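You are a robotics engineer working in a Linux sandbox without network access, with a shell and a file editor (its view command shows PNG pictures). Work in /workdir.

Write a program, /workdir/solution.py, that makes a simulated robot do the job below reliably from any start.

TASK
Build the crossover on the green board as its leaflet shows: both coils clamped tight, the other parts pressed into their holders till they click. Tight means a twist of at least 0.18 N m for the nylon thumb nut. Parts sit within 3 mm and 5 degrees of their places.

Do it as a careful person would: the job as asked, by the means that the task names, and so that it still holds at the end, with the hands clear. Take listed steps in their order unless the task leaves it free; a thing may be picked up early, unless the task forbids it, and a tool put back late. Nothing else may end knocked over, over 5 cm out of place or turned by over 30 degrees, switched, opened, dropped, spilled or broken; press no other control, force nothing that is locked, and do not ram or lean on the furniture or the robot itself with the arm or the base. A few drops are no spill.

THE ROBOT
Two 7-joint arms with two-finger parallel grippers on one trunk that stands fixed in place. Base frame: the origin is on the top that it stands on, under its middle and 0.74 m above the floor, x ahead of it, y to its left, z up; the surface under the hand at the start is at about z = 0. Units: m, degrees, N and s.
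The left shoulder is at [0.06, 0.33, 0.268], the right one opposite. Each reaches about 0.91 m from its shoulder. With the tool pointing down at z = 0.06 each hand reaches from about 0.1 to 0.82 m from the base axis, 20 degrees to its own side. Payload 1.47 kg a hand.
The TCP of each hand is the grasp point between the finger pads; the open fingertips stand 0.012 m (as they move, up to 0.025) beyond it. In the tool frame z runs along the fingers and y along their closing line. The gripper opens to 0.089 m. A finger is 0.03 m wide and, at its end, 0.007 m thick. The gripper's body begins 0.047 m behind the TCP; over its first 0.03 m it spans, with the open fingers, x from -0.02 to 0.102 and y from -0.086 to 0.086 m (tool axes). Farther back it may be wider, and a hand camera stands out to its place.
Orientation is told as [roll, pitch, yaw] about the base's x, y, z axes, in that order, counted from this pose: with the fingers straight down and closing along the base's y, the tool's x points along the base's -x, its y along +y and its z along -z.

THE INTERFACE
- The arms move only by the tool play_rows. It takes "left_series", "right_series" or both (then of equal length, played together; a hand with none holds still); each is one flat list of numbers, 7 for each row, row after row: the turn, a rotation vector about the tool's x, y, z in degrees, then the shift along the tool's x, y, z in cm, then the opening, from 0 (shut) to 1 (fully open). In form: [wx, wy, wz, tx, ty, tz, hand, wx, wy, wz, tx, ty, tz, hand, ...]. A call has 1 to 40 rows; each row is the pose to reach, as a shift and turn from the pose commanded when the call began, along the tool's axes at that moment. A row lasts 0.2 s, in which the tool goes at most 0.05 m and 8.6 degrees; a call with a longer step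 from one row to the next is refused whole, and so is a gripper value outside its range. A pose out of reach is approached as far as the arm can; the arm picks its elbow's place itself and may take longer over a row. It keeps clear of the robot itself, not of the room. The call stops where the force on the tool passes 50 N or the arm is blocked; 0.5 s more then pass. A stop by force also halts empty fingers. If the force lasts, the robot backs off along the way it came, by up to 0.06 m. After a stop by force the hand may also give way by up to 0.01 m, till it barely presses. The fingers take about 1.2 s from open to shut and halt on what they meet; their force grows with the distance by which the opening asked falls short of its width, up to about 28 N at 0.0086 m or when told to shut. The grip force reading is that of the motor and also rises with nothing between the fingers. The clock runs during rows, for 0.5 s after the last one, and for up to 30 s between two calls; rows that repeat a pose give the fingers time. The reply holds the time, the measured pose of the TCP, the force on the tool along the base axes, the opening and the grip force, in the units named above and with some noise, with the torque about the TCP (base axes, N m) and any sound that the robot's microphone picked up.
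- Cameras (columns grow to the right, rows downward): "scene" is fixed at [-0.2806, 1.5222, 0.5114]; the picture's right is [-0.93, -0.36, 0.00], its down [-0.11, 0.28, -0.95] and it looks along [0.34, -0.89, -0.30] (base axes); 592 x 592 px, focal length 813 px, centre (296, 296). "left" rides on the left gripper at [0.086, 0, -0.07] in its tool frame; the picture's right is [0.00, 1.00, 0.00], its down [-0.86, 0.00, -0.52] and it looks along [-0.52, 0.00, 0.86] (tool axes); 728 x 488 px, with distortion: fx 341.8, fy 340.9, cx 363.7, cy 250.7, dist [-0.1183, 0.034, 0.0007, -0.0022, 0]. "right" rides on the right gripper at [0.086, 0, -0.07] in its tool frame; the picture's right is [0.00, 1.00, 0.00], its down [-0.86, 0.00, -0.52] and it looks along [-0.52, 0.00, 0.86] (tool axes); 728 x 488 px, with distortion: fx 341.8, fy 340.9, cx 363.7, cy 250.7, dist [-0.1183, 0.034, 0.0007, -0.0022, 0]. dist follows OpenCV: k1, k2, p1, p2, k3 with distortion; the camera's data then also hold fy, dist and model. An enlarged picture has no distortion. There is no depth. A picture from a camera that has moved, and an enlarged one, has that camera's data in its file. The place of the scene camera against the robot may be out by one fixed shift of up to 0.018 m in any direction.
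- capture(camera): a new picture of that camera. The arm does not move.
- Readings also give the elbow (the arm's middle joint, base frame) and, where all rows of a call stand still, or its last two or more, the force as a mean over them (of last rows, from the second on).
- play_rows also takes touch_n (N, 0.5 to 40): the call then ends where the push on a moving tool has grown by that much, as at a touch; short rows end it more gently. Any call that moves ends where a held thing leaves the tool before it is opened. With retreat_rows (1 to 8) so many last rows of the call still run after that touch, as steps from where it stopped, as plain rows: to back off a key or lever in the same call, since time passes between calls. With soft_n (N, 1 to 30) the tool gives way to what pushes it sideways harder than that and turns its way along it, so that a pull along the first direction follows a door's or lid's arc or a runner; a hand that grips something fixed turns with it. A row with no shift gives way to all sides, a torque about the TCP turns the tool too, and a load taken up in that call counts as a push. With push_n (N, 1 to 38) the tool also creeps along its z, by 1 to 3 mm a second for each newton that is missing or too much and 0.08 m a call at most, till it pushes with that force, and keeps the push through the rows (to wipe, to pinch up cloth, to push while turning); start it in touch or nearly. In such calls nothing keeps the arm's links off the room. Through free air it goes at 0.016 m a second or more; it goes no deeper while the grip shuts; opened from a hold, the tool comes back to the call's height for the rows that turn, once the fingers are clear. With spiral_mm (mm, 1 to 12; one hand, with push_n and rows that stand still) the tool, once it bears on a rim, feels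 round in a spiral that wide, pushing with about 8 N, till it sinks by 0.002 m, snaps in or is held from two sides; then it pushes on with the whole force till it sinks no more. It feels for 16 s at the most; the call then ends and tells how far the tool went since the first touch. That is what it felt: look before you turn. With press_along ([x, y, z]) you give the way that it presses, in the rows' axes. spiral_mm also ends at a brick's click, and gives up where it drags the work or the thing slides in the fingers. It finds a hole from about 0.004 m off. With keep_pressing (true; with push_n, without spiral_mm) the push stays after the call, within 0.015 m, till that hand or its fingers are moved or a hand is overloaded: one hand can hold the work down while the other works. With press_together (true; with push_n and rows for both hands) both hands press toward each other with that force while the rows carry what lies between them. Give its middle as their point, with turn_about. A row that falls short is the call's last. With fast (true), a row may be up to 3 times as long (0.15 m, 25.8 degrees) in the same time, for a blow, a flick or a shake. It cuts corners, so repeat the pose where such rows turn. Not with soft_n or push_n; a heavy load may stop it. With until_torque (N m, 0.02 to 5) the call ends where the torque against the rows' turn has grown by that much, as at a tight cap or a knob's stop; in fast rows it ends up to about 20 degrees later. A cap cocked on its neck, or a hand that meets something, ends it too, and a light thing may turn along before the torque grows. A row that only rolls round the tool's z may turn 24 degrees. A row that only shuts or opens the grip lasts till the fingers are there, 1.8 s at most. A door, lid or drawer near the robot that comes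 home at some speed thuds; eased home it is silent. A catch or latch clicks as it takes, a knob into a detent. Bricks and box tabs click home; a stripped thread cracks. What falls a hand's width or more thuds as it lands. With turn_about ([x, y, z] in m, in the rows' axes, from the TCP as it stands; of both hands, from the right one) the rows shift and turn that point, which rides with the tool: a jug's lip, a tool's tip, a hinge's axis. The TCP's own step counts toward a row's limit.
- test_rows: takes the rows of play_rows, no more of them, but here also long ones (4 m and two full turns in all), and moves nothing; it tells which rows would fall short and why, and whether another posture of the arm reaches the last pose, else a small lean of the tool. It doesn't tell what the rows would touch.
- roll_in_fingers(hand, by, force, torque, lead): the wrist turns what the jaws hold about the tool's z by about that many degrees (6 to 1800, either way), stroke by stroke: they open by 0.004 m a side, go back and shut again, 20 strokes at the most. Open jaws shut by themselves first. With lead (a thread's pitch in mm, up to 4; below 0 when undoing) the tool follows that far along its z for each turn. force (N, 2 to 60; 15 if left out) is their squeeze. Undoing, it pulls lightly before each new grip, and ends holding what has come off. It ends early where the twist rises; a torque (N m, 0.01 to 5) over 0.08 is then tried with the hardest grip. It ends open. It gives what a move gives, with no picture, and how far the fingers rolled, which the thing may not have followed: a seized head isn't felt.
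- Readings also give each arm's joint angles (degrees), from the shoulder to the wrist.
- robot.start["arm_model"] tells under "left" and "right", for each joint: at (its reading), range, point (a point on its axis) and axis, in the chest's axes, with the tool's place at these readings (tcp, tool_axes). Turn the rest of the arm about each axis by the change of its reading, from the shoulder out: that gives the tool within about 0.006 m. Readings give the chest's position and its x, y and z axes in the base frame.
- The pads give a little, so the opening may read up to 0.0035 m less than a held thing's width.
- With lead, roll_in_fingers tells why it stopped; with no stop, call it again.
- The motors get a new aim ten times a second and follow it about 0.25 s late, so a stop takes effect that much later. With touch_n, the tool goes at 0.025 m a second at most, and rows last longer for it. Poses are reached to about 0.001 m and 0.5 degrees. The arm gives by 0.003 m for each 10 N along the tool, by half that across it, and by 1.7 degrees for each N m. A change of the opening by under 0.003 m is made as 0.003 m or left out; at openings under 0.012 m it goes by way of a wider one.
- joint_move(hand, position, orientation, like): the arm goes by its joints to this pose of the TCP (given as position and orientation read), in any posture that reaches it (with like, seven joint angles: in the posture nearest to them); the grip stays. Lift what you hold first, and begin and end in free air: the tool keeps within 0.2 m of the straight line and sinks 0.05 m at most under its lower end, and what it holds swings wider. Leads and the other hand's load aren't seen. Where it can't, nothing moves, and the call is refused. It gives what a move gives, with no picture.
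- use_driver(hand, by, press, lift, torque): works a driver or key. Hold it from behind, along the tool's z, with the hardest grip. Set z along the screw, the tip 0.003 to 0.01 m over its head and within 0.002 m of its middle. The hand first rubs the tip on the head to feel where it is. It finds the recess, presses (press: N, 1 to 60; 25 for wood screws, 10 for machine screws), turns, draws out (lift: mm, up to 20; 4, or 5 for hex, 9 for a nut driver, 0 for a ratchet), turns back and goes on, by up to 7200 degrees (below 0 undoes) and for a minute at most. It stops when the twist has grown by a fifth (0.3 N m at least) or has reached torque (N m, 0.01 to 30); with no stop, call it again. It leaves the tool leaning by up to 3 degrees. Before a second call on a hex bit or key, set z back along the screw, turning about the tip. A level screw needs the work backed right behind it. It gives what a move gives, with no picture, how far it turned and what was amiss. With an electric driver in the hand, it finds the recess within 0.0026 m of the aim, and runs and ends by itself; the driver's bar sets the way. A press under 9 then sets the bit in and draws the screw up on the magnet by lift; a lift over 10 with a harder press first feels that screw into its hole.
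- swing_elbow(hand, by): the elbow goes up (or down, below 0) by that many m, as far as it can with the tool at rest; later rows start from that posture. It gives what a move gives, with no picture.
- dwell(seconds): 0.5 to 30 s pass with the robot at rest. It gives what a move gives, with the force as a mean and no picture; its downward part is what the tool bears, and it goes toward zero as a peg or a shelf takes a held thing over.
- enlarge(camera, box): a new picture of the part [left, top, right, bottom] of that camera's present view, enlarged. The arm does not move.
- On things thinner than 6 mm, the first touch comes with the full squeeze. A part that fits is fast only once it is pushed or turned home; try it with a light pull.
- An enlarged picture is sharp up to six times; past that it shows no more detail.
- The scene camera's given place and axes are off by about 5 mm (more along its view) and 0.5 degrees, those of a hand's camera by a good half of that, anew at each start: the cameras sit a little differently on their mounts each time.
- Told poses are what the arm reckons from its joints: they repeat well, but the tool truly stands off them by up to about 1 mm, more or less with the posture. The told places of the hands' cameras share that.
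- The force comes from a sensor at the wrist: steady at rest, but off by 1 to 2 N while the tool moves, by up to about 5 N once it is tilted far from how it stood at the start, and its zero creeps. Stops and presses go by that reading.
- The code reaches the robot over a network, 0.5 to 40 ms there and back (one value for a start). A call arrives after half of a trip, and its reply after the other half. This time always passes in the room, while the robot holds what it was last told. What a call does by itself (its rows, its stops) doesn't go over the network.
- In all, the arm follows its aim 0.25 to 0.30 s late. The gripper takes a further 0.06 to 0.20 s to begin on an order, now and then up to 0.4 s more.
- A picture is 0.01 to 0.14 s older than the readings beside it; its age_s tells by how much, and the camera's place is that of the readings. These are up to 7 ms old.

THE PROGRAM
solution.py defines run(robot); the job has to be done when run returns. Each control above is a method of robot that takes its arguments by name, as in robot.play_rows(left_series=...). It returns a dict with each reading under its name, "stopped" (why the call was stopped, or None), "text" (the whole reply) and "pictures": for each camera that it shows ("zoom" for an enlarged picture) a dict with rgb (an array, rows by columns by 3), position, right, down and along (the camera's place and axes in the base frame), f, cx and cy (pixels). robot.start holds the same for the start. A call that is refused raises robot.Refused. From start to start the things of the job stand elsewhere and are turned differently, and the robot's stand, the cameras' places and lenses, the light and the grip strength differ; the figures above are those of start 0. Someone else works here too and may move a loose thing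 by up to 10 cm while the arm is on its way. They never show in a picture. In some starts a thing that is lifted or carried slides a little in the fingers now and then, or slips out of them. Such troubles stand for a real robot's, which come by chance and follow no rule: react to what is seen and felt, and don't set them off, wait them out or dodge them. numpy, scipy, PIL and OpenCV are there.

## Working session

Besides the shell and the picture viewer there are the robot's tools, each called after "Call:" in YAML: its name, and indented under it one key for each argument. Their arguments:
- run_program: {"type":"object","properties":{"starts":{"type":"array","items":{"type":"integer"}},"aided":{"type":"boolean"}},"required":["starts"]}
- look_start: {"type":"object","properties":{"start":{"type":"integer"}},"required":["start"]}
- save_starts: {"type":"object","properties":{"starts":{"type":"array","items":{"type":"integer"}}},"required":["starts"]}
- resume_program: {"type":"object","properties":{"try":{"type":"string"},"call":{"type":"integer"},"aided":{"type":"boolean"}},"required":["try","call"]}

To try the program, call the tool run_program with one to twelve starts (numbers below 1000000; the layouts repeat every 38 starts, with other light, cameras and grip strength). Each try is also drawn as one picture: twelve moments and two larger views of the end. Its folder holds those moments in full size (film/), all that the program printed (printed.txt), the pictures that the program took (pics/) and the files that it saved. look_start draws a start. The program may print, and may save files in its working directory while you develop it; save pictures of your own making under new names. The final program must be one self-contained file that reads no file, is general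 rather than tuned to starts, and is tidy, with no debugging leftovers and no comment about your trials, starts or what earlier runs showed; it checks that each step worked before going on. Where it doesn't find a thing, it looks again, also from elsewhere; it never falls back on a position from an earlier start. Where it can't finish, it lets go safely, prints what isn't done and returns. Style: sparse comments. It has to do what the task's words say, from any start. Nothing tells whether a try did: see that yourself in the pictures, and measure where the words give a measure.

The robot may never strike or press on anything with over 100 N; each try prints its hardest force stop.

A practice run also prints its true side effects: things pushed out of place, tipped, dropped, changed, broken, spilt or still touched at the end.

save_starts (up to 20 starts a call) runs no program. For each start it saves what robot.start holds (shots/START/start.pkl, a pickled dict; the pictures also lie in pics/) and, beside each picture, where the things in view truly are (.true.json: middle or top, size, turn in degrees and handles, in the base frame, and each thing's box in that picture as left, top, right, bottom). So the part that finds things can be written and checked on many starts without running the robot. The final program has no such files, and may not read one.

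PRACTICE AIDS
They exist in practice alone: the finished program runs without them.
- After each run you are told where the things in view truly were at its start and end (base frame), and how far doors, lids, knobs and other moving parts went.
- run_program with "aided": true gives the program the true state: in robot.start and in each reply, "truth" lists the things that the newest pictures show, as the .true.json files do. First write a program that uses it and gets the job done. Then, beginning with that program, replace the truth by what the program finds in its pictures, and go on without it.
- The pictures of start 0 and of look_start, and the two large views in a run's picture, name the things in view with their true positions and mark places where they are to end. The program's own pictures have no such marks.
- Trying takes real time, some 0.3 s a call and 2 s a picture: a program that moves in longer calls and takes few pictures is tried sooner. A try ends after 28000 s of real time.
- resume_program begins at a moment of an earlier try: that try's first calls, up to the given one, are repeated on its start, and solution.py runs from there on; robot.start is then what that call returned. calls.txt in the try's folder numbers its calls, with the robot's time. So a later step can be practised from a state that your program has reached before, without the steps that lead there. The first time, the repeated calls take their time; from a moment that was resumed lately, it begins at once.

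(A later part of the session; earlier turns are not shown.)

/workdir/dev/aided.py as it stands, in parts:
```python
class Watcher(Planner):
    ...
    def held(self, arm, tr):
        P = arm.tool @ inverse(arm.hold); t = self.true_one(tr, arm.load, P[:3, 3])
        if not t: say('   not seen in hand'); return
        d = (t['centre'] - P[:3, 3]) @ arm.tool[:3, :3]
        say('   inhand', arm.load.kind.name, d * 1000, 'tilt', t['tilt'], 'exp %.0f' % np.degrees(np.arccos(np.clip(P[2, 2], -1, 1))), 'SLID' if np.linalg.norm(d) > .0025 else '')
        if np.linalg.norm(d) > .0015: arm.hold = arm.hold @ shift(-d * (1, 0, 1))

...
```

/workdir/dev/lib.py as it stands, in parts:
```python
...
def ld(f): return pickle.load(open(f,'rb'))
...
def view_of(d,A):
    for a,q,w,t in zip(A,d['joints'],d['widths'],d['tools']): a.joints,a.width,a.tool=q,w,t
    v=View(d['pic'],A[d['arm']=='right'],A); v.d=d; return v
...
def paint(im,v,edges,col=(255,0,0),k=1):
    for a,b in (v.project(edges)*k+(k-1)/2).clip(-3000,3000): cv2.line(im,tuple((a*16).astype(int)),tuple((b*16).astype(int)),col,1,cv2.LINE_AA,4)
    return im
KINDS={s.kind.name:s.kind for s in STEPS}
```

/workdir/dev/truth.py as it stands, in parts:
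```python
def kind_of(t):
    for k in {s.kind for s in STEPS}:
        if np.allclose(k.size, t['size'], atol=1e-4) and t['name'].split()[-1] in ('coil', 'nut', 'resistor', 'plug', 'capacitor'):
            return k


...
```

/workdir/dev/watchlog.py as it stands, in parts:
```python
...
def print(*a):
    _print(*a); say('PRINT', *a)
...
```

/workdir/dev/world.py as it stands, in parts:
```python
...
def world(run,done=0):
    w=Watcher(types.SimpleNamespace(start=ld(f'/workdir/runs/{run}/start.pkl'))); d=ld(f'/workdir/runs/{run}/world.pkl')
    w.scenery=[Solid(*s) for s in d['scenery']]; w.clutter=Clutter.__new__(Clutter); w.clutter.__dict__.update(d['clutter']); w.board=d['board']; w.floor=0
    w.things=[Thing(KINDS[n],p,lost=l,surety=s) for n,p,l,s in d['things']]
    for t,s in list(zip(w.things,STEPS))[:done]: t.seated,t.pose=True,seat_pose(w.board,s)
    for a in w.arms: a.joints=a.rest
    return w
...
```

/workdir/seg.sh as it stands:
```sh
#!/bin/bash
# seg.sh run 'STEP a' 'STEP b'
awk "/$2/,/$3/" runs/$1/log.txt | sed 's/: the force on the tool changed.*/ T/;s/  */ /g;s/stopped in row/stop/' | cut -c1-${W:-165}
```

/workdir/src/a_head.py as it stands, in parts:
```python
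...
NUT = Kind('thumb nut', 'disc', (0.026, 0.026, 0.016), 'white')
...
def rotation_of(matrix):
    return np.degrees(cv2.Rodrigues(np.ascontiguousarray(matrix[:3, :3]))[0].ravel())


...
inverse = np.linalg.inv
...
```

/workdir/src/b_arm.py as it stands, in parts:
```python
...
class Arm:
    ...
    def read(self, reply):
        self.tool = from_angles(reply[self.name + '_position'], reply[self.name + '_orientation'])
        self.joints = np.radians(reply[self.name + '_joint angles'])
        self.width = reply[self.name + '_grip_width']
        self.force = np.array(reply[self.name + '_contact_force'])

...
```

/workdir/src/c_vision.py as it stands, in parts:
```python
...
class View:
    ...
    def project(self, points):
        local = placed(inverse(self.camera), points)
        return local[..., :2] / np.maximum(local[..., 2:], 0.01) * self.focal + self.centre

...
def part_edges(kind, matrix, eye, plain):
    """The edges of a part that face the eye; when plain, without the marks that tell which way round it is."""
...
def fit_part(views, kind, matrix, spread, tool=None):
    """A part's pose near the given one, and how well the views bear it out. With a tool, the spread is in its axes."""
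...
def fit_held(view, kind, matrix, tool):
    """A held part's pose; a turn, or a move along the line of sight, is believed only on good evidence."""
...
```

View /workdir/view/a.jpg

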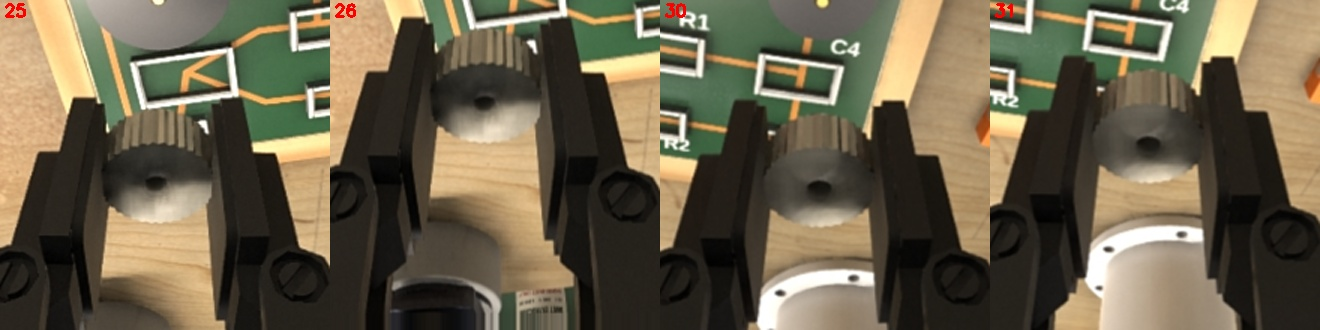

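```bash
cd /workdir; cat dev/world.py; ls dev; cat dev/log*.py | head -150; cat build.py
```

```text
# a planner on the world that a run's survey built
exec(open('/workdir/dev/replay.py').read().split("if __name__")[0])
def world(run,done=0):
    w=Watcher(types.SimpleNamespace(start=ld(f'/workdir/runs/{run}/start.pkl'))); d=ld(f'/workdir/runs/{run}/world.pkl')
    w.scenery=[Solid(*s) for s in d['scenery']]; w.clutter=Clutter.__new__(Clutter); w.clutter.__dict__.update(d['clutter']); w.board=d['board']; w.floor=0
    w.things=[Thing(KINDS[n],p,lost=l,surety=s) for n,p,l,s in d['things']]
    for t,s in list(zip(w.things,STEPS))[:done]: t.seated,t.pose=True,seat_pose(w.board,s)
    for a in w.arms: a.joints=a.rest
    return w
def heightmap(w):
    H=w.clutter.heights[::-1,::-1]; return cv2.resize(cv2.applyColorMap(np.uint8(H/.3*255),cv2.COLORMAP_JET),None,fx=6,fy=6,interpolation=0)
def plain_view(w,run,name):
    """View of a picture in pics/ of a run without logs"""
    p=json.load(open(f'/workdir/runs/{run}/pics/{name}.json')); p['rgb']=cv2.imread(f'/workdir/runs/{run}/pics/{name}.png')[:,:,::-1].copy()
    a=w.arms['right' in name]; u,_,v=np.linalg.svd(np.column_stack([p['right'],p['down'],p['along']])); a.tool=pose(u@v,p['position'])@inverse(CAMERA_MOUNT)
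    q=a.postures(a.tool[None])[0]; a.joints=q[np.argmin(a.awkwardness(q))]; a.width=OPEN
    return View(p,a,w.arms)
def state(run,n):
    """the world at the start of step n, with the calibrated arms"""
    w=world(run); d=ld(f'/workdir/runs/{run}/states/{n}.pkl'); w.board=d['board']; w.clutter.__dict__.update(d['clutter'])
    w.things=[Thing(KINDS[k],p,s,l,su) for k,p,s,l,su in d['things']]
    for a,c in zip(w.arms,ld(f'/workdir/runs/{run}/calib.pkl')): a.mount,a.table_chroma=c['mount'],c['table_chroma']
    return w
def views_of(w,run,a,b):
    vs=[view_of(ld(glob.glob(f'/workdir/runs/{run}/data/{n:03d}_*')[0]),w.arms) for n in range(a,b+1)]
    for x in w.arms: x.joints=x.rest
    return vs
aided.py
at.py
base0.py
buildlog.py
cans.pkl
cans.py
crop.py
e1.py
e2.py
e3.py
e4.py
e5.py
e6.py
e7.py
ed.py
fitboard.py
index.pkl
index.py
kin0.py
layouts
lib.py
log.py
margin.py
offline.py
p1.py
p2.py
p3.py
replay.py
sheet.py
survey0.py
truth.py
undefined.py
vis0.py
watchlog.py
world.py
x0.py
x11.py
xdrop.py

import pickle, json, time, os
LOG = open('log.txt', 'w', buffering=1)
def say(*a): LOG.write(' '.join(map(str, a)) + '\n')
np.set_printoptions(precision=1, suppress=True, linewidth=200)
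_call = Mover.call
def logged_call(self, control, **k):
    r = _call(self, control, **k)
    if control in ('capture', 'enlarge'): return r
    h = k.get('hand') or ('left' if 'left_series' in k else 'right'); a = self.arms[h == 'right']
    ex = [l for l in r['text'].split('\n') if not l.startswith(('t:', 'left_', 'right_', 'chest', 'left joints allow', 'right joints allow', 'stops so far', 'head pan'))]
    say('%6.1f' % r['t'], control[:5], h[0], {x: v for x, v in k.items() if x in ('touch_n', 'push_n', 'spiral_mm', 'by', 'soft_n')} or '', a.tool[:3, 3] * 1000, 'F', a.force, 'w%.1f' % (a.width * 1000), 'g%.0f' % r[h + '_grip_force'], np.degrees(a.joints).round().astype(int).tolist() if control[0] == 'j' else '', ' | '.join(ex)[:260])
    if control[0] == 'r' and 'fingers rolled' not in r: say('KEYS', list(r)); r['fingers rolled'] = float(r['text'].split('fingers rolled:')[1].split()[0])
    return r
Mover.call = logged_call
NPIC = [0]
def keep(self, arm, r, tag, **more):
    os.makedirs('data', exist_ok=True); tr = r.get('truth')
    if isinstance(tr, dict): tr = tr['things']
    pickle.dump(dict(pic=list(r['pictures'].values())[0], arm=arm.name, tool=arm.tool, tag=tag, joints=[a.joints for a in self.arms], widths=[a.width for a in self.arms], tools=[a.tool for a in self.arms], holds=[a.hold if a.load else None for a in self.arms], truth=tr, **more), open('data/%03d_%s.pkl' % (NPIC[0], tag), 'wb'))
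    say('   pic', NPIC[0], tag); NPIC[0] += 1
    return tr

_call2 = Mover.call
def refused_call(self, control, **k):
    try: return _call2(self, control, **k)
    except NoWay as e: say('   REFUSED', str(e)[:150], np.array(k.get('position', 0)) * 1000, np.round(k.get('like', 0))); raise
Mover.call = refused_call
import sys
mode=sys.argv[1]
S=lambda *f:''.join(open('/workdir/'+x).read() for x in f)
core=('src/a_head.py','src/b_arm.py','src/c_vision.py','src/d_motion.py','src/e_plan.py','src/f_watch.py')
if mode=='dev':
    s=S(*core,'dev/truth.py','dev/log.py','dev/watchlog.py','src/g_build.py','dev/buildlog.py',*sys.argv[2:])
if mode=='final':
    s=S(*core,'src/g_build.py')
open('/workdir/solution.py','w').write(s)
compile(s,'solution.py','exec')
```

```bash
cd /workdir; W=220 ./seg.sh 036_start206 'STEP L2 small' 'STEP L1 thumb' | sed -n '20,48p'; grep -a -B3 "held thing left" runs/0[23]*/log.txt | grep -av "034_\|035_" | sed 's/  */ /g;s/log.txt//' | cut -c1-130 | tail -90
```

```text
 171.3 play_ l {'touch_n': 5} [ 402.4 -185. 28.8] F [ 0.1 -0.2 0.4] w57.5 g0 
 173.3 play_ l [ 402.4 -185. 29. ] F [ 0.3 -0.2 0.6] w43.7 g27 
 174.5 play_ l [ 401.6 -184.7 113.6] F [-0.3 0.1 -0.9] w43.7 g28 
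 176.8 joint l [357.9 -90. 135.3] F [-0.1 -0.3 -0.1] w13.7 g2 [53, 14, 2, 115, 0, 50, 101] heard: thud | stopped (left hand): the held thing left the tool; the commanded pose is now the measured one
 177.6 play_ l [358.2 -90.3 135.3] F [ 0.1 -0.6 0.1] w0.0 g23 
PRINT L2: the small coil slipped out of the left hand
 SEARCH small coil [357.9 -90.9 116.5]
 179.9 joint l [357.9 -90.3 200.3] F [ 0.1 -0.8 0.1] w0.0 g22 [53, 10, 1, 110, 0, 60, 55] 
 181.9 play_ l [358.1 -90.2 200. ] F [ 0. -0.8 0.1] w88.4 g0 
 pic 25 search
 185.2 joint l [357.8 -90.5 199.5] F [ 0. -0.4 0.3] w88.4 g0 [51, 10, 4, 109, -1, 60, -35] 
 pic 26 search
 188.2 joint l [470.9 313.4 324.2] F [-0.2 -0.7 -0.1] w88.4 g0 [1, -14, 1, 115, 0, 78, -48] 
 190.0 joint l [239.6 539.9 400.4] F [ 0.1 -0.6 -0.1] w88.4 g0 [-50, -37, 0, 121, 0, 96, -60] 
 192.5 joint r [357.8 -90.2 199.5] F [-0.2 0.2 -0.4] w88.8 g0 [38, -15, 1, 137, 0, 58, -51] 
 pic 27 search
 196.6 joint r [358.4 -90.9 200.4] F [-0.1 0.1 0.1] w88.8 g0 [39, -15, 0, 137, 0, 58, -141] 
 pic 28 search
 accept small coil merit 0.63 sure inf err [ 0.1 -0.8 -1.3] dz47 dy0 tilt 24/26 MOVED 109
 FOUND [ 375.1 -134.8 17.7] err [ 0.1 -0.8 -1.3] dz47 dy0 tilt 24/26 {'name': 'small coil', 'centre': [0.375, -0.134, 0.019], 'size': [0.044, 0.044, 0.02], 'yaw': 146.0, 'tilt': 26, 'foot_top_z': [-0.004, 0.041]}
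 205.7 joint r [ 375.3 -142.7 109.6] F [-0.3 0.1 -0.1] w88.8 g0 [26, -8, 5, 148, 1, 41, -61] 
 207.1 play_ r [ 375.5 -142.4 110.3] F [ 0. 0. -0.1] w58.0 g0 
 pic 29 sight
 accept small coil merit 0.68 sure inf err [-0.1 -0.3 -1.3] dz47 dy0 tilt 24/26 
 208.7 play_ r [ 375.5 -142.4 110.3] F [-0.4 0.1 0. ] w58.0 g0 
 212.7 play_ r {'touch_n': 5} [ 374.8 -142.2 24.8] F [ 0. 0.2 -0.1] w58.0 g0 
 214.7 play_ r [ 374.7 -142.2 24.8] F [ 0.2 -0.1 0.1] w43.3 g27 
 215.9 play_ r [ 374.6 -142.7 110.2] F [ 0.1 0. -1.4] w43.3 g27 
 pic 30 held
runs/021_start10/- 973.9 play_ l [299.6 206.1 114. ] F [ 0.9 -0.3 0. ] w22.1 g28 
runs/021_start10/- pic 103 held
runs/021_start10/- inhand black capacitor [ 0.3 -0.3 0.1] tilt 180 exp 180 
runs/021_start10/: 976.5 joint l [316.4 259. 108.5] F [ 0.4 -0.1 0.3] w0.0 g20 [26, -32, -10, 167, -10, 44, -119] stopped (left ha
--
runs/021_start5/- 708.1 play_ l [368.4 44.4 112.4] F [-0.6 0.2 -0.5] w21.9 g28 
runs/021_start5/- pic 67 held
runs/021_start5/- inhand plug [-0.3 0.6 0. ] tilt 90 exp 90 
runs/021_start5/: 710.2 joint l [445.5 89.6 112.4] F [ 0.6 2. -0.2] w0.0 g23 [37, 7, -5, 130, 1, 44, 142] stopped (left hand): the
--
runs/021_start8/- 962.0 play_ r [ 345.1 -165.1 143.5] F [-0.8 0.6 0.5] w22.1 g28 
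runs/021_start8/- pic 101 held
runs/021_start8/- inhand black capacitor [ 2.7 -0.8 -7.6] tilt 169 exp 0 SLID
runs/021_start8/: 968.1 joint r [299.6 124.3 115.5] F [-0.5 0.3 0.4] w0.0 g21 [61, 16, 1, 116, 0, 48, 153] heard: thud | stopped (
runs/021_start8/: 968.5 play_ r [299.6 124.2 115.5] F [-0.5 0.3 0.3] w0.0 g22 stopped in row 1 (right hand): the held thing left t
--
runs/026_start21/- 878.2 play_ l {'touch_n': 5} [382.5 183.4 25.2] F [ 0.4 0.1 -0.3] w56.2 g0 
runs/026_start21/- 880.4 play_ l [382.5 183.4 25.5] F [0.3 0. 0. ] w42.1 g27 
runs/026_start21/- 881.9 play_ l [381.9 183.5 110.8] F [ 0.3 0. -0.9] w42.1 g27 
runs/026_start21/: 884.4 joint l [319. 161.1 88.6] F [ 0.2 -0.2 -0.7] w7.0 g1 [23, 0, 8, 140, 4, 62, 6] stopped (left hand): the h
--
runs/026_start23/- 957.9 play_ l {'touch_n': 5} [241.6 126.9 26.3] F [ 0. 0.5 -0.2] w46.0 g0 
runs/026_start23/- 959.5 play_ l [241.5 126.9 26.3] F [-0.2 0.5 -0.2] w32.0 g28 
runs/026_start23/- 961.0 play_ l [241.1 126.8 110.5] F [-0.2 0.5 -0.3] w32.0 g28 
runs/026_start23/: 963.1 joint l [230. 132.9 103.1] F [-0.3 0.4 -0.1] w0.0 g19 [42, -24, 9, 161, 1, 51, -19] heard: thud | stopped
--
runs/027_start31/-1028.8 play_ r [415.3 -42.7 112.2] F [ 0.6 -0.2 0.2] w36.0 g0 
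runs/027_start31/-1033.0 play_ r {'touch_n': 5} [415.5 -42.8 27.1] F [ 0.3 -0.4 0.4] w36.0 g0 
runs/027_start31/-1034.4 play_ r [415.5 -42.8 27.2] F [ 0.3 -0.4 0.6] w22.1 g28 
runs/027_start31/:1035.6 play_ r [414.8 -42.8 111.9] F [ 0.2 -0.4 0.3] w0.0 g16 stopped in row 3 (right hand): the held thing left
--
runs/029_start32/- held q0.66 slid [-0.1 -0.1 -0.2] rot [0. 0. 0.] 
runs/029_start32/- inhand red capacitor err [-0.4 -0.5 -0.2] dz0 dy0 tilt 90/90 board [0. 0.]
runs/029_start32/- 821.4 joint r [346.2 230.7 113.9] F [ 0.2 -0.5 0.1] w25.0 g1 [62, 55, 2, 52, 0, 89, 3] 
runs/029_start32/: 821.8 play_ r [346.2 230.6 113.9] F [ 0.2 -0.6 0.3] w0.0 g5 stopped in row 1 (right hand): the held thing left 
--
runs/031_start77/- 96.3 play_ r [411.6 196.4 111.1] F [ 0.2 0.2 -0.1] w72.0 g0 
runs/031_start77/- 100.4 play_ r {'touch_n': 5} [411.8 196.8 26.1] F [ 0.2 -0.4 0.2] w72.0 g0 
runs/031_start77/- 102.3 play_ r [411.9 196.8 26.4] F [-0.2 -0.1 0.4] w58.0 g28 
runs/031_start77/: 103.9 play_ r [412.1 196.4 110.7] F [0.3 0.1 0. ] w13.1 g1 stopped in row 3 (right hand): the held thing left t
--
runs/031_start77/- pic 65 held
runs/031_start77/- held q0.48 slid [ 0.2 0.3 -0.5] rot [0. 0. 0.] 
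runs/031_start77/- inhand black capacitor err [ 0.3 0.2 -0.6] dz162 dy0 tilt 90/90 board [0. 0.]
runs/031_start77/: 969.8 joint l [132.9 49.5 114.3] F [0.2 0.2 0.8] w0.0 g23 [65, -20, 2, 157, 18, 51, 54] heard: thud | stopped (
--
runs/032_start93/- 956.2 play_ r {'touch_n': 5} [ 61.1 -120.5 25.7] F [0.1 0.2 0.4] w56.1 g0 
runs/032_start93/- 958.2 play_ r [ 61. -120.7 25.6] F [0.2 0. 0.8] w42.0 g28 
runs/032_start93/- 959.4 play_ r [ 61. -121.4 109.8] F [0.2 0.3 0.1] w42.0 g26 
runs/032_start93/: 961.9 joint r [ 99.6 -142.5 116.4] F [0.2 0.3 0.7] w5.9 g2 [103, -67, -23, 180, -32, 66, -97] stopped (right ha
--
--
runs/036_start206/- 171.3 play_ l {'touch_n': 5} [ 402.4 -185. 28.8] F [ 0.1 -0.2 0.4] w57.5 g0 
runs/036_start206/- 173.3 play_ l [ 402.4 -185. 29. ] F [ 0.3 -0.2 0.6] w43.7 g27 
runs/036_start206/- 174.5 play_ l [ 401.6 -184.7 113.6] F [-0.3 0.1 -0.9] w43.7 g28 
runs/036_start206/: 176.8 joint l [357.9 -90. 135.3] F [-0.1 -0.3 -0.1] w13.7 g2 [53, 14, 2, 115, 0, 50, 101] heard: thud | stoppe
--
runs/036_start206/- 951.2 play_ r {'touch_n': 5} [ 224.7 -221.3 28.6] F [ 0. -0.6 -0.3] w56.1 g0 
runs/036_start206/- 953.1 play_ r [ 224.7 -221.3 28.8] F [ 0. -0.5 0.2] w42.0 g27 
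runs/036_start206/- 954.3 play_ r [ 235.1 -218.7 112.9] F [-0.1 -0.6 -0.6] w42.0 g27 
runs/036_start206/: 958.6 joint r [ 225.8 -181.9 124.4] F [ 0. -0.5 0.1] w17.6 g1 [32, -47, 11, 172, 10, 55, -111] heard: thud | s
```

```bash
cd /workdir; cat dev/watchlog.py dev/buildlog.py dev/truth.py dev/xdrop.py; sed -n 1,30p dev/replay.py; ls runs | tr '\n' ' '; du -sh runs; df -h /workdir | tail -1
```

```text
# development only: logs what the watcher finds against the truth
def _wrap(cls, name):
    def deco(f):
        old = getattr(cls, name)
        setattr(cls, name, lambda self, *a, **k: f(old, self, *a, **k))
    return deco
TAG = ['survey', {}]; TRUTH = [None]; SEEN = []
def nearest_true(kind, M):
    return min([t for t in (TRUTH[0] or []) if kind_of(t) is kind], key=lambda t: np.linalg.norm(M[:3, 3] - t['centre']), default=None)
def versus(kind, M, axes=np.eye(3)):
    t = nearest_true(kind, M)
    if not t: return 'no truth'
    P = pose_of(t); e = (M[:3, 3] - t['centre']) @ axes * 1000
    dz = np.degrees(np.arccos(np.clip(P[:3, 2] @ M[:3, 2], -1, 1))); dy = np.degrees(np.arccos(np.clip(P[:3, 1] @ M[:3, 1], -1, 1)))
    tilt = np.degrees(np.arccos(np.clip(M[2, 2], -1, 1)))
    return 'err %s dz%.0f dy%.0f tilt %.0f/%s%s' % (e, dz, dy if kind.shape == 'box' else 0, tilt, t['tilt'], ' BIGERR' if np.linalg.norm(e) > 3.5 else '')
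@_wrap(Watcher, 'look')
def _(old, self, arm):
    r = self.robot.capture(camera=arm.name); TRUTH[0] = keep(self, arm, r, TAG[0], mounts=[a.mount for a in self.arms], board=self.board, **TAG[1])
    for t in TRUTH[0] or []:
        if TAG[0] == 'survey' and not any(o['name'] == t['name'] and np.allclose(o['centre'], t['centre'], atol=.005) for o in SEEN): SEEN.append(t)
    return View(r['pictures'][arm.name], arm, self.arms)
@_wrap(Watcher, 'look_at_board')
def _(old, self, *a):
    TAG[:] = 'board', {}; return old(self, *a)
@_wrap(Watcher, 'survey')
def _(old, self):
    pickle.dump({k: v for k, v in self.robot.start.items() if k != 'pictures'}, open('start.pkl', 'wb'))
    old(self); json.dump(SEEN, open('seen.json', 'w')); TRUTH[0] = SEEN
    pickle.dump([dict(mount=a.mount, table_chroma=a.table_chroma, board=self.board) for a in self.arms], open('calib.pkl', 'wb'))
    pickle.dump(dict(scenery=[tuple(s) for s in self.scenery], clutter=self.clutter.__dict__, board=self.board, things=[(t.kind.name, t.pose, t.lost, t.surety) for t in self.things]), open('world.pkl', 'wb'))
    say('BOARD', self.board[:3, 3] * 1000, rotation_of(self.board), 'leaflet', bool(self.scenery), 'cpu %.0f' % time.process_time())
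    for t in self.things: say('  THING', t.kind.name, t.pose[:3, 3] * 1000, 'LOST' if t.lost else versus(t.kind, t.pose), 'sure %.0f' % t.surety)
@_wrap(Watcher, 'search')
def _(old, self, thing):
    TAG[:] = 'search', dict(kind=thing.kind.name, guess=thing.pose); say('   SEARCH', thing.kind.name, thing.pose[:3, 3] * 1000)
    old(self, thing); say('   FOUND' if not thing.lost else '   NOTFOUND', thing.pose[:3, 3] * 1000, versus(thing.kind, thing.pose), nearest_true(thing.kind, thing.pose))
@_wrap(Watcher, 'accept')
def _(old, self, thing, find):
    before = thing.pose; old(self, thing, find)
    if TAG[0] != 'board': say('   accept', thing.kind.name, 'merit %.2f sure %.0f' % (find.merit, thing.surety), versus(thing.kind, thing.pose), 'MOVED %.0f' % (apart(before, thing.pose) * 1000) if apart(before, thing.pose) > .006 else '')
@_wrap(Watcher, 'sight')
def _(old, self, arm, thing):
    TAG[:] = 'sight', dict(kind=thing.kind.name, guess=thing.pose); old(self, arm, thing)
_fit_held = fit_held
def fit_held(view, kind, matrix, tool):
    M, q = _fit_held(view, kind, matrix, tool); d = (M - matrix)[:3, 3] @ tool[:3, :3] * 1000
    say('   held q%.2f' % q, 'slid', d, 'rot', rotation_of(inverse(tool) @ M @ inverse(matrix) @ tool), 'SLID' if np.linalg.norm(d) > 3 else '')
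    return M, q
@_wrap(Watcher, 'inspect')
def _(old, self, arm, over_board=False):
    TAG[:] = 'seat' if over_board else 'held', dict(kind=arm.load.kind.name, guess=arm.tool @ inverse(arm.hold)); B = self.board
    old(self, arm, over_board); say('   inhand', arm.load.kind.name, versus(arm.load.kind, arm.tool @ inverse(arm.hold), arm.tool[:3, :3]), 'board', (self.board - B)[:2, 3] * 1000)
@_wrap(Watcher, 'inspect_offer')
def _(old, self, giver, taker):
    TAG[:] = 'offer', dict(kind=giver.load.kind.name, guess=giver.tool @ inverse(giver.hold))
    try: return old(self, giver, taker)
    finally: say('   offer', giver.load.kind.name, versus(giver.load.kind, giver.tool @ inverse(giver.hold), giver.tool[:3, :3]), 'sure %.0f' % giver.load.surety)
_print = print
def print(*a):
    _print(*a); say('PRINT', *a)
@_wrap(Mover, 'reaches')
def _(old, self, arm, goal):
    text = self.robot.test_rows(**self.rows(arm, goal, 0.02))['text']
    if 'short' in text: say('   TESTROWS', goal[:3, 3] * 1000, text[:300].replace('\n', ' | '))
    return 'short' not in text
@_wrap(Planner, 'can_descend')
def _(old, self, arm, goal, thing):
    joints, reached = arm.follow(goal[None], arm.joints[None], 10); gap, height = self.gaps(arm, joints, arm.opening, thing)
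    ok = old(self, arm, goal, thing)
    if not ok: say('   NODESCENT', reached, gap * 1000, height * 1000, np.degrees(joints[0]).round())
    return ok


@_wrap(Builder, 'fit')
def _(old, self, step):
    os.makedirs('states', exist_ok=True)
    pickle.dump(dict(board=self.board, things=[(t.kind.name, t.pose, t.seated, t.lost, t.surety) for t in self.things], clutter=dict(self.clutter.__dict__, room=None)), open('states/%d.pkl' % STEPS.index(step), 'wb'))
    say('STEP', step.label, step.kind.name, 'cpu %.0f' % time.process_time()); return old(self, step)
@_wrap(Builder, 'wind_up')
def _(old, self):
    old(self); say('END cpu %.0f' % time.process_time())

def kind_of(t):
    for k in {s.kind for s in STEPS}:
        if np.allclose(k.size, t['size'], atol=1e-4) and t['name'].split()[-1] in ('coil', 'nut', 'resistor', 'plug', 'capacitor'):
            return k


def pose_of(t):
    P = shift(t['centre']) @ turn(t['yaw'] * Z)
    if kind_of(t).colour == 'coil' and not 20 < t['tilt'] < 160:
        return P
    return P @ turn(t['tilt'] * X)


def leaflet_of(t):
    return shift((*t['centre'][:2], 0)) @ turn((t['yaw'] + 90) * Z) @ shift(-0.0965 * X)


# development only: lets go of every part once after its first lift, and gives up with the last part in hand
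DROPPED = set()
@_wrap(Builder, 'pick')
def _(old, self, step, seaters):
    old(self, step, seaters); arm = self.holder()
    if step not in DROPPED:
        DROPPED.add(step); rng = np.random.default_rng(int(abs(arm.tool[0, 3]) * 1e6))
        tilt = arm.aim @ turn(rng.uniform(-1, 1) * (22 if step.kind is NUT else 10) * Y)
        q, ok = arm.follow(tilt[None], arm.joints[None], 10)
        if ok[0] and self.gaps(arm, q, arm.width, arm.load)[0][0] > .01: self.move(arm, tilt)
        self.grip(arm, arm.width + 0.004); say('   DROPPED')
        self.lose(arm, arm.load)
@_wrap(Builder, 'seat')
def _(old, self, way, step):
    if step is STEPS[-1]: raise Stuck('test of giving up')
    return old(self, way, step)
@_wrap(Builder, 'fit')
def _(old, self, step):
    try: old(self, step)
    except Stuck as why:
        if step is STEPS[-1]: raise
        say('GAVE UP', step.label, why); self.wind_up()
        for t in self.things:
            if t.kind is step.kind and t.lost: t.kind = t.kind._replace(colour='white', size=(.2, .1, .1))
# replays the survey's computing on recorded pictures
exec(open('/workdir/dev/lib.py').read())
import resource
def rss(): return resource.getrusage(resource.RUSAGE_SELF).ru_maxrss//1024
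def tagged(run,*tags): return [f for f in sorted(glob.glob(f'/workdir/runs/{run}/data/*.pkl')) if f[:-4].split('_')[-1] in tags]
class Replay(Watcher):
    def move(self,*a,**k): pass
    def look_round(self,swing=0): return [self.mk(f) for f in tagged(self.run,'survey')] if not swing else []
    def mk(self,f):
        v=view_of(ld(f),self.arms); self.truth+=v.d['truth'] or []; del v.d; return v
    def look_at_board(self,arm,yaw):
        if yaw!=90: return []
        return [v for v in map(self.mk,tagged(self.run,'board')) if v.arm is arm]
def replay(run):
    w=Replay(types.SimpleNamespace(start=ld(f'/workdir/runs/{run}/start.pkl'))); w.run=run; w.truth=[]; w.survey(); return w
if __name__=='__main__':
    print('base',rss())
    for run in sys.argv[1:]:
        t0=time.process_time(); w=replay(run); out=[]
        for t in w.things:
            T=min([x for x in w.truth if kind_of(x) is t.kind],key=lambda x:np.linalg.norm(t.pose[:3,3]-x['centre']),default=None)
            out.append('LOST' if t.lost else '%.1f/%.0f'%(1000*np.linalg.norm(t.pose[:3,3]-T['centre']),t.surety) if T else '?')
        print(run,'cpu %.0f rss %d'%(time.process_time()-t0,rss()),w.board[:2,3]*1000,' '.join(out),flush=True)
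002_start1 004_start1 005_start1 006_start1 007_start1 008_start1 009_start1 010_start1 010_start2 010_start5 011_start1 012_start38 012_start39 012_start40 012_start41 012_start42 012_start43 012_start44 012_start45 012_start46 012_start47 012_start48 012_start49 013_start1 014_start1 015_start1 016_start1 017_start1 018_start1 019_start1 019_start2 020_start1 021_start0 021_start10 021_start11 021_start12 021_start2 021_start3 021_start4 021_start5 021_start6 021_start7 021_start8 021_start9 022_start8 023_start0 024_start13 024_start14 025_start13 025_start14 026_start15 026_start16 026_start17 026_start18 026_start19 026_start20 026_start21 026_start22 026_start23 026_start24 026_start25 026_start26 027_start11 027_start24 027_start28 027_start31 027_start35 027_start9 028_start11 029_start11 029_start28 029_start29 029_start30 029_start32 029_start33 029_start34 029_start35 030_start27 030_start36 030_start37 031_start27 031_start76 031_start77 031_start78 031_start79 031_start80 031_start81 031_start82 032_start82 032_start83 032_start84 032_start86 032_start88 032_start91 032_start92 032_start93 033_start102 033_start114 033_start117 033_start123 033_start125 033_start95 033_start96 033_start98 034_start129 034_start130 034_start134 034_start137 034_start143 035_start130 035_start134 035_start137 035_start143 035_start152 035_start157 035_start163 035_start170 036_start190 036_start193 036_start195 036_start197 036_start201 036_start203 036_start206 036_start209 12G	runs
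/dev/vda        252G   13G   69G  16% /
```

```bash
cd /workdir; cat dev/lib.py; cat > dev/held.py <<'E'
# errors of fit_held on all recorded in-hand pictures: held.py KINDWORD [patch file]
exec(open('/workdir/dev/world.py').read())
word=sys.argv[1]
if len(sys.argv)>2: exec(open(sys.argv[2]).read())
rows=[]
for run in sorted(glob.glob('/workdir/runs/03[1-9]_*')+glob.glob('/workdir/runs/029_*')):
    if not os.path.exists(run+'/start.pkl'): continue
    start=ld(run+'/start.pkl'); arms=[Arm(n,start) for n in('left','right')]
    for f in sorted(glob.glob(run+'/data/*_seat.pkl')+glob.glob(run+'/data/*_held.pkl')):
        d=ld(f)
        if word not in d['kind']: continue
        kind=KINDS[d['kind']]; T=[t for t in d['truth'] or [] if kind_of(t) is kind and np.linalg.norm(d['guess'][:3,3]-t['centre'])<.03]
        if not T: continue
        v=view_of(d,arms); g=d['guess']; R=d['tool'][:3,:3]; c=np.array(T[0]['centre'])
        M,q=fit_held(v,kind,g,d['tool'])
        if q<=.2: M=g
        e=(M[:3,3]-c)@R*1000; p=(g[:3,3]-c)@R*1000; rows.append((*e,*p,q))
        if np.linalg.norm(e)>3: print(f[14:],'q%.2f'%q,'err',e.round(1),'prior',p.round(1),'tilt',T[0]['tilt'],'rot',np.linalg.norm(rotation_of(inverse(g)@M)).round())
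r=np.array(rows); n=np.linalg.norm(r[:,:3],axis=1); print(len(r),'rms',np.sqrt((r[:,:3]**2).mean(0)).round(2),'median',np.median(n).round(2),'p90',np.percentile(n,90).round(2),'>3:',(n>3).sum(),'prior>3:',(np.linalg.norm(r[:,3:6],axis=1)>3).sum(),'q',np.percentile(r[:,6],(5,50,95)).round(2))
E
time python3 dev/held.py nut
```

```text
# offline access to the program's sources
import os;os.environ['OMP_NUM_THREADS']='1';os.environ['OPENBLAS_NUM_THREADS']='1'
import sys,pickle,time,json,types,glob
sys.path.insert(0,'/workdir')
for _f in ('src/a_head.py','src/b_arm.py','src/c_vision.py','src/d_motion.py','src/e_plan.py','src/f_watch.py','dev/truth.py'):
    if os.path.exists('/workdir/'+_f): exec(compile(open('/workdir/'+_f).read(),'/workdir/'+_f,'exec'))
from vl import show
np.set_printoptions(precision=3,suppress=True,linewidth=170)
def ld(f): return pickle.load(open(f,'rb'))
def proj(p,T,P):
    q=placed(inverse(T),P); x=q[...,0]/q[...,2]; y=q[...,1]/q[...,2]
    if 'dist' in p:
        k1,k2,p1,p2,k3=p['dist']; r=x*x+y*y; s=1+r*(k1+r*(k2+r*k3))
        x,y=x*s+2*p1*x*y+p2*(r+2*x*x),y*s+p1*(r+2*y*y)+2*p2*x*y
    return np.stack([p['f']*x+p['cx'],p.get('fy',p['f'])*y+p['cy']],-1),q[...,2]
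def wire(S):
    h=S.half
    if S.round:
        a=np.linspace(0,2*np.pi,25);L=[np.c_[h[0]*np.cos(a),h[0]*np.sin(a),a*0+z] for z in(-h[2],h[2])]
        L+=[np.linspace((h[0]*c,h[0]*s,-h[2]),(h[0]*c,h[0]*s,h[2]),12) for c,s in((1,0),(0,1),(-1,0),(0,-1))]
    else:
        L=[]
        for ax in range(3):
            for s,t in product((1,-1),(1,-1)):
                a=np.roll([1,s,t],ax)*h;b=np.roll([-1,s,t],ax)*h;L.append(np.linspace(a,b,10))
    return [placed(S.pose,l) for l in L]
def draw(im,p,T,lines,col=(255,0,0)):
    for l in lines:
        uv,z=proj(p,T,l);ok=(z>.03)&(abs(uv-364).max(1)<700)
        for a,b,o in zip(uv,uv[1:],ok&np.roll(ok,-1)):
            if o: cv2.line(im,tuple((a*16).astype(int)),tuple((b*16).astype(int)),col,1,cv2.LINE_AA,4)
def ortho(p,T,c,half,z,res):
    xs=c[0]+np.arange(half[0],-half[0],-res); ys=c[1]+np.arange(half[1],-half[1],-res)
    A,B=np.meshgrid(xs,ys,indexing='ij'); uv,d=proj(p,T,np.stack([A,B,A*0+z],-1)); uv[d<.02]=-9
    return cv2.remap(p['rgb'],*uv.astype(np.float32).transpose(2,0,1),cv2.INTER_LINEAR)
INDEX=ld('/workdir/dev/index.pkl')
STARTS=sorted({i[0].split('/')[3] for i in INDEX},key=lambda s:int(s.split('start')[1]))
def files(run,*tags,arm=None,kind=None): return [i[0] for i in INDEX if f'/{run}/' in i[0] and i[1] in tags and arm in(None,i[3]) and kind in(None,i[2])]
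def arms_of(run):
    st=ld(f'/workdir/runs/{run}/start.pkl'); A=[Arm(n,st) for n in('left','right')]
    f=f'/workdir/runs/{run}/calib.pkl'
    if os.path.exists(f):
        for a,c in zip(A,ld(f)): a.__dict__.update(c)
    return A
def view_of(d,A):
    for a,q,w,t in zip(A,d['joints'],d['widths'],d['tools']): a.joints,a.width,a.tool=q,w,t
    v=View(d['pic'],A[d['arm']=='right'],A); v.d=d; return v
def seen_of(run): return json.load(open(f'/workdir/runs/{run}/seen.json'))
def true_board(run): return shift((*[t for t in seen_of(run) if t['name']=='crossover board'][0]['centre'][:2],BOARD_TOP))
def rgb(v): return v.rgb.copy()
def paint(im,v,edges,col=(255,0,0),k=1):
    for a,b in (v.project(edges)*k+(k-1)/2).clip(-3000,3000): cv2.line(im,tuple((a*16).astype(int)),tuple((b*16).astype(int)),col,1,cv2.LINE_AA,4)
    return im
KINDS={s.kind.name:s.kind for s in STEPS}
029_start29/data/025_seat.pkl q0.37 err [-0.7  1.1  5.5] prior [-1.3  1.1  1.3] tilt 0 rot 0.0
029_start29/data/027_seat.pkl q0.48 err [0.5 0.6 4. ] prior [ 0.   0.7 -0.1] tilt 0 rot 0.0
029_start30/data/029_seat.pkl q0.31 err [-0.6  2.  -3. ] prior [0.3 0.3 0.2] tilt 0 rot 0.0
029_start34/data/028_held.pkl q0.54 err [-1.1  3.  -0.9] prior [-0.1  0.3  0.3] tilt 0 rot 0.0
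029_start34/data/030_seat.pkl q0.40 err [-2.1  2.7 -1.1] prior [-0.7 -0.1 -0.6] tilt 0 rot 0.0
029_start35/data/025_seat.pkl q0.35 err [0.4 2.3 4.4] prior [ 0.4 -0.5  0. ] tilt 1 rot 0.0
029_start35/data/027_seat.pkl q0.43 err [-0.1  2.8  3.9] prior [-0.5 -0.  -0.2] tilt 1 rot 0.0
031_start76/data/025_seat.pkl q0.31 err [0.6 1.5 6.2] prior [0.3 0.  0.6] tilt 0 rot 12.0
031_start80/data/027_seat.pkl q0.29 err [ 0.5 -0.8 -3.3] prior [ 0.9 -0.1 -0.1] tilt 1 rot 0.0
031_start80/data/029_seat.pkl q0.41 err [-0.1 -0.4 -3.4] prior [-0.6  0.5  0.6] tilt 0 rot 0.0
031_start81/data/025_seat.pkl q0.44 err [-0.5  1.2 -5.4] prior [ 0.1 -0.4 -0.9] tilt 0 rot 0.0
031_start82/data/028_seat.pkl q0.39 err [ 4.  -0.4 -3.3] prior [0.7 0.  0.1] tilt 0 rot 0.0
032_start82/data/031_held.pkl q0.27 err [-3.1  0.  -1.4] prior [-0.3  0.2 -0.4] tilt 0 rot 14.0
032_start82/data/033_seat.pkl q0.33 err [ 2.6 -2.3  2.4] prior [-0.6 -0.2 -0. ] tilt 0 rot 13.0
032_start83/data/025_seat.pkl q0.38 err [-0.2 -2.6  5.9] prior [ 0.2 -0.8  0.2] tilt 1 rot 0.0
032_start83/data/027_seat.pkl q0.49 err [ 0.7 -0.6  5.1] prior [ 1.2  1.1 -0.2] tilt 1 rot 0.0
032_start84/data/025_seat.pkl q0.25 err [ -4.7   2.3 -10.7] prior [-0.3  0.7  0. ] tilt 0 rot 0.0
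032_start86/data/040_held.pkl q0.51 err [-1.2  2.7 -0.6] prior [-0.2  0.   0.9] tilt 0 rot 0.0
032_start92/data/025_seat.pkl q0.21 err [ 1.7 -2.3  9.9] prior [-0.3  0.4 -0.1] tilt 0 rot 0.0
032_start92/data/027_seat.pkl q0.40 err [ 1.3 -3.1 -0.9] prior [ 0.1  0.2 -0.2] tilt 0 rot 0.0
033_start123/data/025_seat.pkl q0.40 err [-0.2  2.3 -3.8] prior [ 0.3  0.6 -0.3] tilt 0 rot 0.0
033_start123/data/027_seat.pkl q0.39 err [ 0.   1.9 -3.6] prior [ 0.3  0.2 -0.1] tilt 0 rot 0.0
033_start125/data/025_seat.pkl q0.24 err [ 2.1 -1.8  9.2] prior [ 0.   0.3 -0.7] tilt 0 rot 0.0
033_start125/data/027_seat.pkl q0.38 err [ 2.  -2.8 -1.3] prior [ 0.4 -0.2  2. ] tilt 1 rot 0.0
033_start125/data/028_held.pkl q0.29 err [ 1.5 -2.2  3.5] prior [ 0.9 -0.4 -1. ] tilt 1 rot 11.0
033_start95/data/025_seat.pkl q0.28 err [-2.5  0.8  2.2] prior [-1.1  0.2  0.2] tilt 1 rot 0.0
034_start130/data/031_seat.pkl q0.32 err [ -5.1  -1.  -19.1] prior [ 2.   0.9 -0.3] tilt 180 rot 0.0
034_start130/data/032_held.pkl q0.28 err [ -4.6  -1.1 -19.7] prior [ -3.    0.8 -12.5] tilt 180 rot 0.0
034_start130/data/034_seat.pkl q0.26 err [ -1.1   0.1 -21.1] prior [ 2.6  0.9 -0.2] tilt 180 rot 0.0
034_start130/data/035_held.pkl q0.27 err [ -3.8   0.1 -18.9] prior [ -4.7   1.2 -21.5] tilt 180 rot 0.0
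034_start130/data/037_seat.pkl q0.27 err [-0.8  1.1 -6.7] prior [1.  0.8 0.1] tilt 180 rot 0.0
034_start130/data/038_held.pkl q0.30 err [-1.8  1.  -6.9] prior [-2.9  2.3 -7.7] tilt 180 rot 7.0
034_start130/data/040_seat.pkl q0.32 err [ 1.5  0.8 -9. ] prior [2.7 0.8 0.1] tilt 180 rot 7.0
034_start130/data/041_held.pkl q0.32 err [ 0.4  0.9 -7.8] prior [-0.   0.6 -5.4] tilt 180 rot 6.0
034_start130/data/043_seat.pkl q0.28 err [ 5.1 -0.2  1.5] prior [2.7 0.9 0. ] tilt 180 rot 9.0
034_start130/data/064_seat.pkl q0.38 err [ 1.7 -0.8  2.4] prior [0.1 0.4 0.5] tilt 0 rot 0.0
034_start130/data/085_seat.pkl q0.30 err [ 4.5 -3.7  6.8] prior [-1.  -0.5  0.2] tilt 0 rot 0.0
034_start130/data/086_seat.pkl q0.23 err [ 2.6 -1.3  9.7] prior [-1.   0.1  0.5] tilt 0 rot 0.0
034_start130/data/087_held.pkl q0.27 err [ 1.1 -2.8 12.2] prior [-0.7 -0.4  0.5] tilt 0 rot 0.0
034_start130/data/107_held.pkl q0.32 err [-0.1 -2.5  2.4] prior [-0.4 -0.1  0.5] tilt 0 rot 0.0
034_start137/data/031_seat.pkl q0.36 err [ 1.  -0.3  3. ] prior [ 0.6  0.  -0.3] tilt 0 rot 0.0
034_start137/data/035_seat.pkl q0.31 err [ 3.  -1.3  3.2] prior [ 1.8  0.4 -0. ] tilt 180 rot 0.0
034_start137/data/036_held.pkl q0.33 err [ 2.3 -1.4  3.3] prior [1.1 0.4 1.4] tilt 180 rot 0.0
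034_start137/data/038_seat.pkl q0.30 err [ 2.9 -2.   3.6] prior [ 1.5 -0.2 -0.1] tilt 180 rot 0.0
034_start137/data/039_held.pkl q0.33 err [ 2.2 -1.9  3.7] prior [ 0.9 -0.1  1.9] tilt 180 rot 0.0
034_start137/data/041_seat.pkl q0.30 err [ 2.6 -1.5  3.1] prior [ 1.3  0.2 -0.3] tilt 180 rot 0.0
034_start137/data/042_seat.pkl q0.33 err [ 2.5 -2.6  3.8] prior [ 0.1 -0.7 -3.6] tilt 179 rot 0.0
034_start143/data/033_held.pkl q0.20 err [ 3.8 -0.8 -1.9] prior [ 3.8 -0.8 -1.9] tilt 180 rot 0.0
034_start143/data/035_seat.pkl q0.17 err [ 2.1 -0.1  3.5] prior [ 2.1 -0.1  3.5] tilt 180 rot 0.0
034_start143/data/036_seat.pkl q0.22 err [-4.5  3.8 -6.6] prior [-1.  -1.4 -4.2] tilt 179 rot 0.0
034_start143/data/037_held.pkl q0.32 err [ 4.5  6.3 -1.3] prior [ 3.2 -0.4 -0.2] tilt 179 rot 0.0
034_start143/data/039_seat.pkl q0.25 err [4.3 5.2 1. ] prior [ 3.5 -0.5 -0.6] tilt 180 rot 0.0
034_start143/data/059_seat.pkl q0.39 err [0.2 5.5 4.8] prior [-0.7 -0.6  0.4] tilt 0 rot 13.0
034_start143/data/060_held.pkl q0.37 err [-1.8  4.7  4.1] prior [-0.7 -1.4  0.6] tilt 0 rot 17.0
034_start143/data/100_seat.pkl q0.41 err [-0.   5.7  0.2] prior [ 0. -1. -0.] tilt 0 rot 0.0
034_start143/data/101_seat.pkl q0.32 err [ 1.6  5.4 -0.3] prior [ 0.2 -0.8 -0.7] tilt 0 rot 28.0
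034_start143/data/102_held.pkl q0.43 err [0.1 5.9 0.5] prior [ 0.3 -0.9 -0.1] tilt 0 rot 0.0
034_start143/data/104_seat.pkl q0.33 err [-1.   6.1  0.7] prior [-0.7 -0.5  0.3] tilt 1 rot 0.0
034_start143/data/106_held.pkl q0.36 err [-1.   5.8  0.3] prior [-0.8 -0.9 -0.1] tilt 0 rot 0.0
034_start143/data/108_held.pkl q0.43 err [ 0.1  5.6 -0.2] prior [-0.  -1.   0.1] tilt 1 rot 0.0
035_start134/data/037_held.pkl q0.31 err [1.5 0.5 3.8] prior [ 0.  -0.   0.6] tilt 180 rot 0.0
035_start137/data/033_held.pkl q0.50 err [ 0.8 -0.   3.3] prior [0.1 0.3 0. ] tilt 0 rot 0.0
035_start137/data/035_seat.pkl q0.35 err [-0.  -0.5  3.6] prior [-0.4 -0.4  0.1] tilt 0 rot 0.0
035_start137/data/039_held.pkl q0.30 err [ 1.9 -1.6  2.2] prior [0.4 0.5 0.3] tilt 179 rot 0.0
035_start137/data/043_seat.pkl q0.41 err [0.5 0.1 3.4] prior [ 0.   0.4 -0.3] tilt 0 rot 0.0
035_start143/data/039_held.pkl q0.32 err [-0.9  7.9  2. ] prior [ 0.1  1.4 -0.4] tilt 180 rot 0.0
035_start143/data/042_held.pkl q0.23 err [ -9.    0.9 -11.9] prior [ 0.2  0.3 -0.2] tilt 180 rot 0.0
035_start143/data/044_held.pkl q0.35 err [2.7 2.  0.1] prior [0.6 0.6 0. ] tilt 90 rot 0.0
035_start157/data/033_held.pkl q0.44 err [ 2.4 -1.7 -2.5] prior [0.6 0.5 0.6] tilt 0 rot 0.0
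035_start163/data/035_seat.pkl q0.42 err [-1.4  1.6 -2.7] prior [-0.3  0.1  0.3] tilt 0 rot 0.0
035_start170/data/035_held.pkl q0.33 err [-5.9  0.8 -5.6] prior [ 0.3  0.2 -0.4] tilt 180 rot 11.0
036_start190/data/025_seat.pkl q0.30 err [-0.   1.8 -3.2] prior [-0.1 -0.3 -0.2] tilt 0 rot 0.0
036_start190/data/027_seat.pkl q0.29 err [-0.7  2.2 -2.3] prior [-0.6  0.3  0.5] tilt 1 rot 0.0
036_start193/data/025_seat.pkl q0.39 err [-0.9 -4.1  3.9] prior [-0.4  0.4  0.3] tilt 0 rot 0.0
036_start193/data/027_held.pkl q0.40 err [-0.8 -5.   3. ] prior [-1.  -0.4  1. ] tilt 0 rot 0.0
036_start193/data/029_seat.pkl q0.44 err [ 0.6 -4.2  2.9] prior [ 0.5  0.3 -0.1] tilt 1 rot 0.0
036_start195/data/025_seat.pkl q0.43 err [-0.7  1.5  4.6] prior [ 0.2  0.  -0.4] tilt 0 rot 0.0
036_start195/data/027_held.pkl q0.42 err [ 2.5 -1.6 -2.3] prior [-0.3 -0.9 -0.1] tilt 0 rot 0.0
036_start197/data/025_seat.pkl q0.24 err [ -2.5  -0.3 -10.9] prior [-1.  -0.1 -0.3] tilt 0 rot 0.0
036_start197/data/026_held.pkl q0.27 err [ -7.4  -0.3 -16.2] prior [ -8.8   0.1 -16.5] tilt 0 rot 0.0
036_start197/data/028_seat.pkl q0.23 err [-4.   0.4 -5.7] prior [ 0.  -0.4  0.3] tilt 1 rot 0.0
036_start197/data/030_seat.pkl q0.31 err [-7.2 -1.8 -7.8] prior [-0.4  0.1 -0.1] tilt 0 rot 11.0
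036_start197/data/031_held.pkl q0.31 err [-10.5  -1.9  -5.1] prior [-7.2  0.3 -7.4] tilt 0 rot 0.0
036_start201/data/027_seat.pkl q0.47 err [ 1.2 -2.4 -3.8] prior [-0.1 -0.4 -0.3] tilt 0 rot 0.0
036_start203/data/025_seat.pkl q0.39 err [-0.5  2.5 -3.6] prior [-0.5  0.2 -0.3] tilt 0 rot 0.0
036_start203/data/027_seat.pkl q0.39 err [ 0.   2.  -3.5] prior [-0.1 -0.2  0.4] tilt 0 rot 0.0
036_start209/data/029_seat.pkl q0.44 err [-0.8  3.7  3.5] prior [-0.5 -0.3  0. ] tilt 0 rot 0.0
174 rms [2.19 2.14 4.76] median 3.0 p90 8.18 >3: 87 prior>3: 13 q [0.22 0.35 0.45]
real	1m1.042s
user	0m53.668s
sys	0m8.974s
```

```bash
cd /workdir; sed -i "s/        v=view_of(d,arms); g=d/        if T[0]['tilt']>60 and kind is NUT and '034_' in run: continue\n        for a,m in zip(arms,d['mounts']): a.mount=m\n        v=view_of(d,arms); g=d/" dev/held.py; time python3 dev/held.py nut
```

```text
035_start170/data/035_held.pkl q0.30 err [-8.2  0.5 -8.1] prior [ 0.3  0.2 -0.4] tilt 180 rot 0.0
036_start197/data/025_seat.pkl q0.31 err [ -8.8   0.1 -16.5] prior [-1.  -0.1 -0.3] tilt 0 rot 0.0
036_start197/data/026_held.pkl q0.28 err [ -7.1   1.9 -16. ] prior [ -8.8   0.1 -16.5] tilt 0 rot 0.0
036_start197/data/030_seat.pkl q0.32 err [-7.2  0.3 -7.4] prior [-0.4  0.1 -0.1] tilt 0 rot 10.0
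036_start197/data/031_held.pkl q0.30 err [-10.2   0.3  -4.8] prior [-7.2  0.3 -7.4] tilt 0 rot 0.0
153 rms [1.62 0.56 2.23] median 1.04 p90 1.62 >3: 5 prior>3: 3 q [0.29 0.37 0.46]
real	0m50.890s
user	0m46.756s
sys	0m7.087s
```

```bash
cd /workdir; cat > /tmp/h1.py <<'E'
exec(open('/workdir/dev/world.py').read())
ims=[]
for run,n in (('036_start197',25),('036_start197',30),('035_start170',35),('036_start203',25)):
    start=ld(f'/workdir/runs/{run}/start.pkl'); arms=[Arm(x,start) for x in('left','right')]
    d=ld(glob.glob(f'/workdir/runs/{run}/data/{n:03d}_*')[0])
    for a,m in zip(arms,d['mounts']): a.mount=m
    v=view_of(d,arms); g=d['guess']; M,q=fit_held(v,NUT,g,d['tool'])
    M0,q0=fit_part([v],NUT,g,(0.0005,0.0005,0.0005,0,0,0),d['tool']); print(q,q0)
    k=3; im=cv2.resize(v.rgb,None,fx=k,fy=k,interpolation=cv2.INTER_CUBIC)
    paint(im,v,part_edges(NUT,M,v.eye,False),(255,0,0),k); paint(im,v,part_edges(NUT,M0,v.eye,False),(0,255,255),k)
    c=(v.project(g[:3,3])*k).astype(int); ims.append(im[c[1]-200:c[1]+260,c[0]-180:c[0]+180])
cv2.imwrite('/workdir/view/a.jpg',np.hstack(ims)[:,:,::-1])
E
python3 /tmp/h1.py
```

```text
0.3115181306936966 0.27722226502790165
0.31520512710002613 0.2542392219788598
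0.29856935378881017 0.2968479963247098
0.38987138134462124 0.38681156737411027
```

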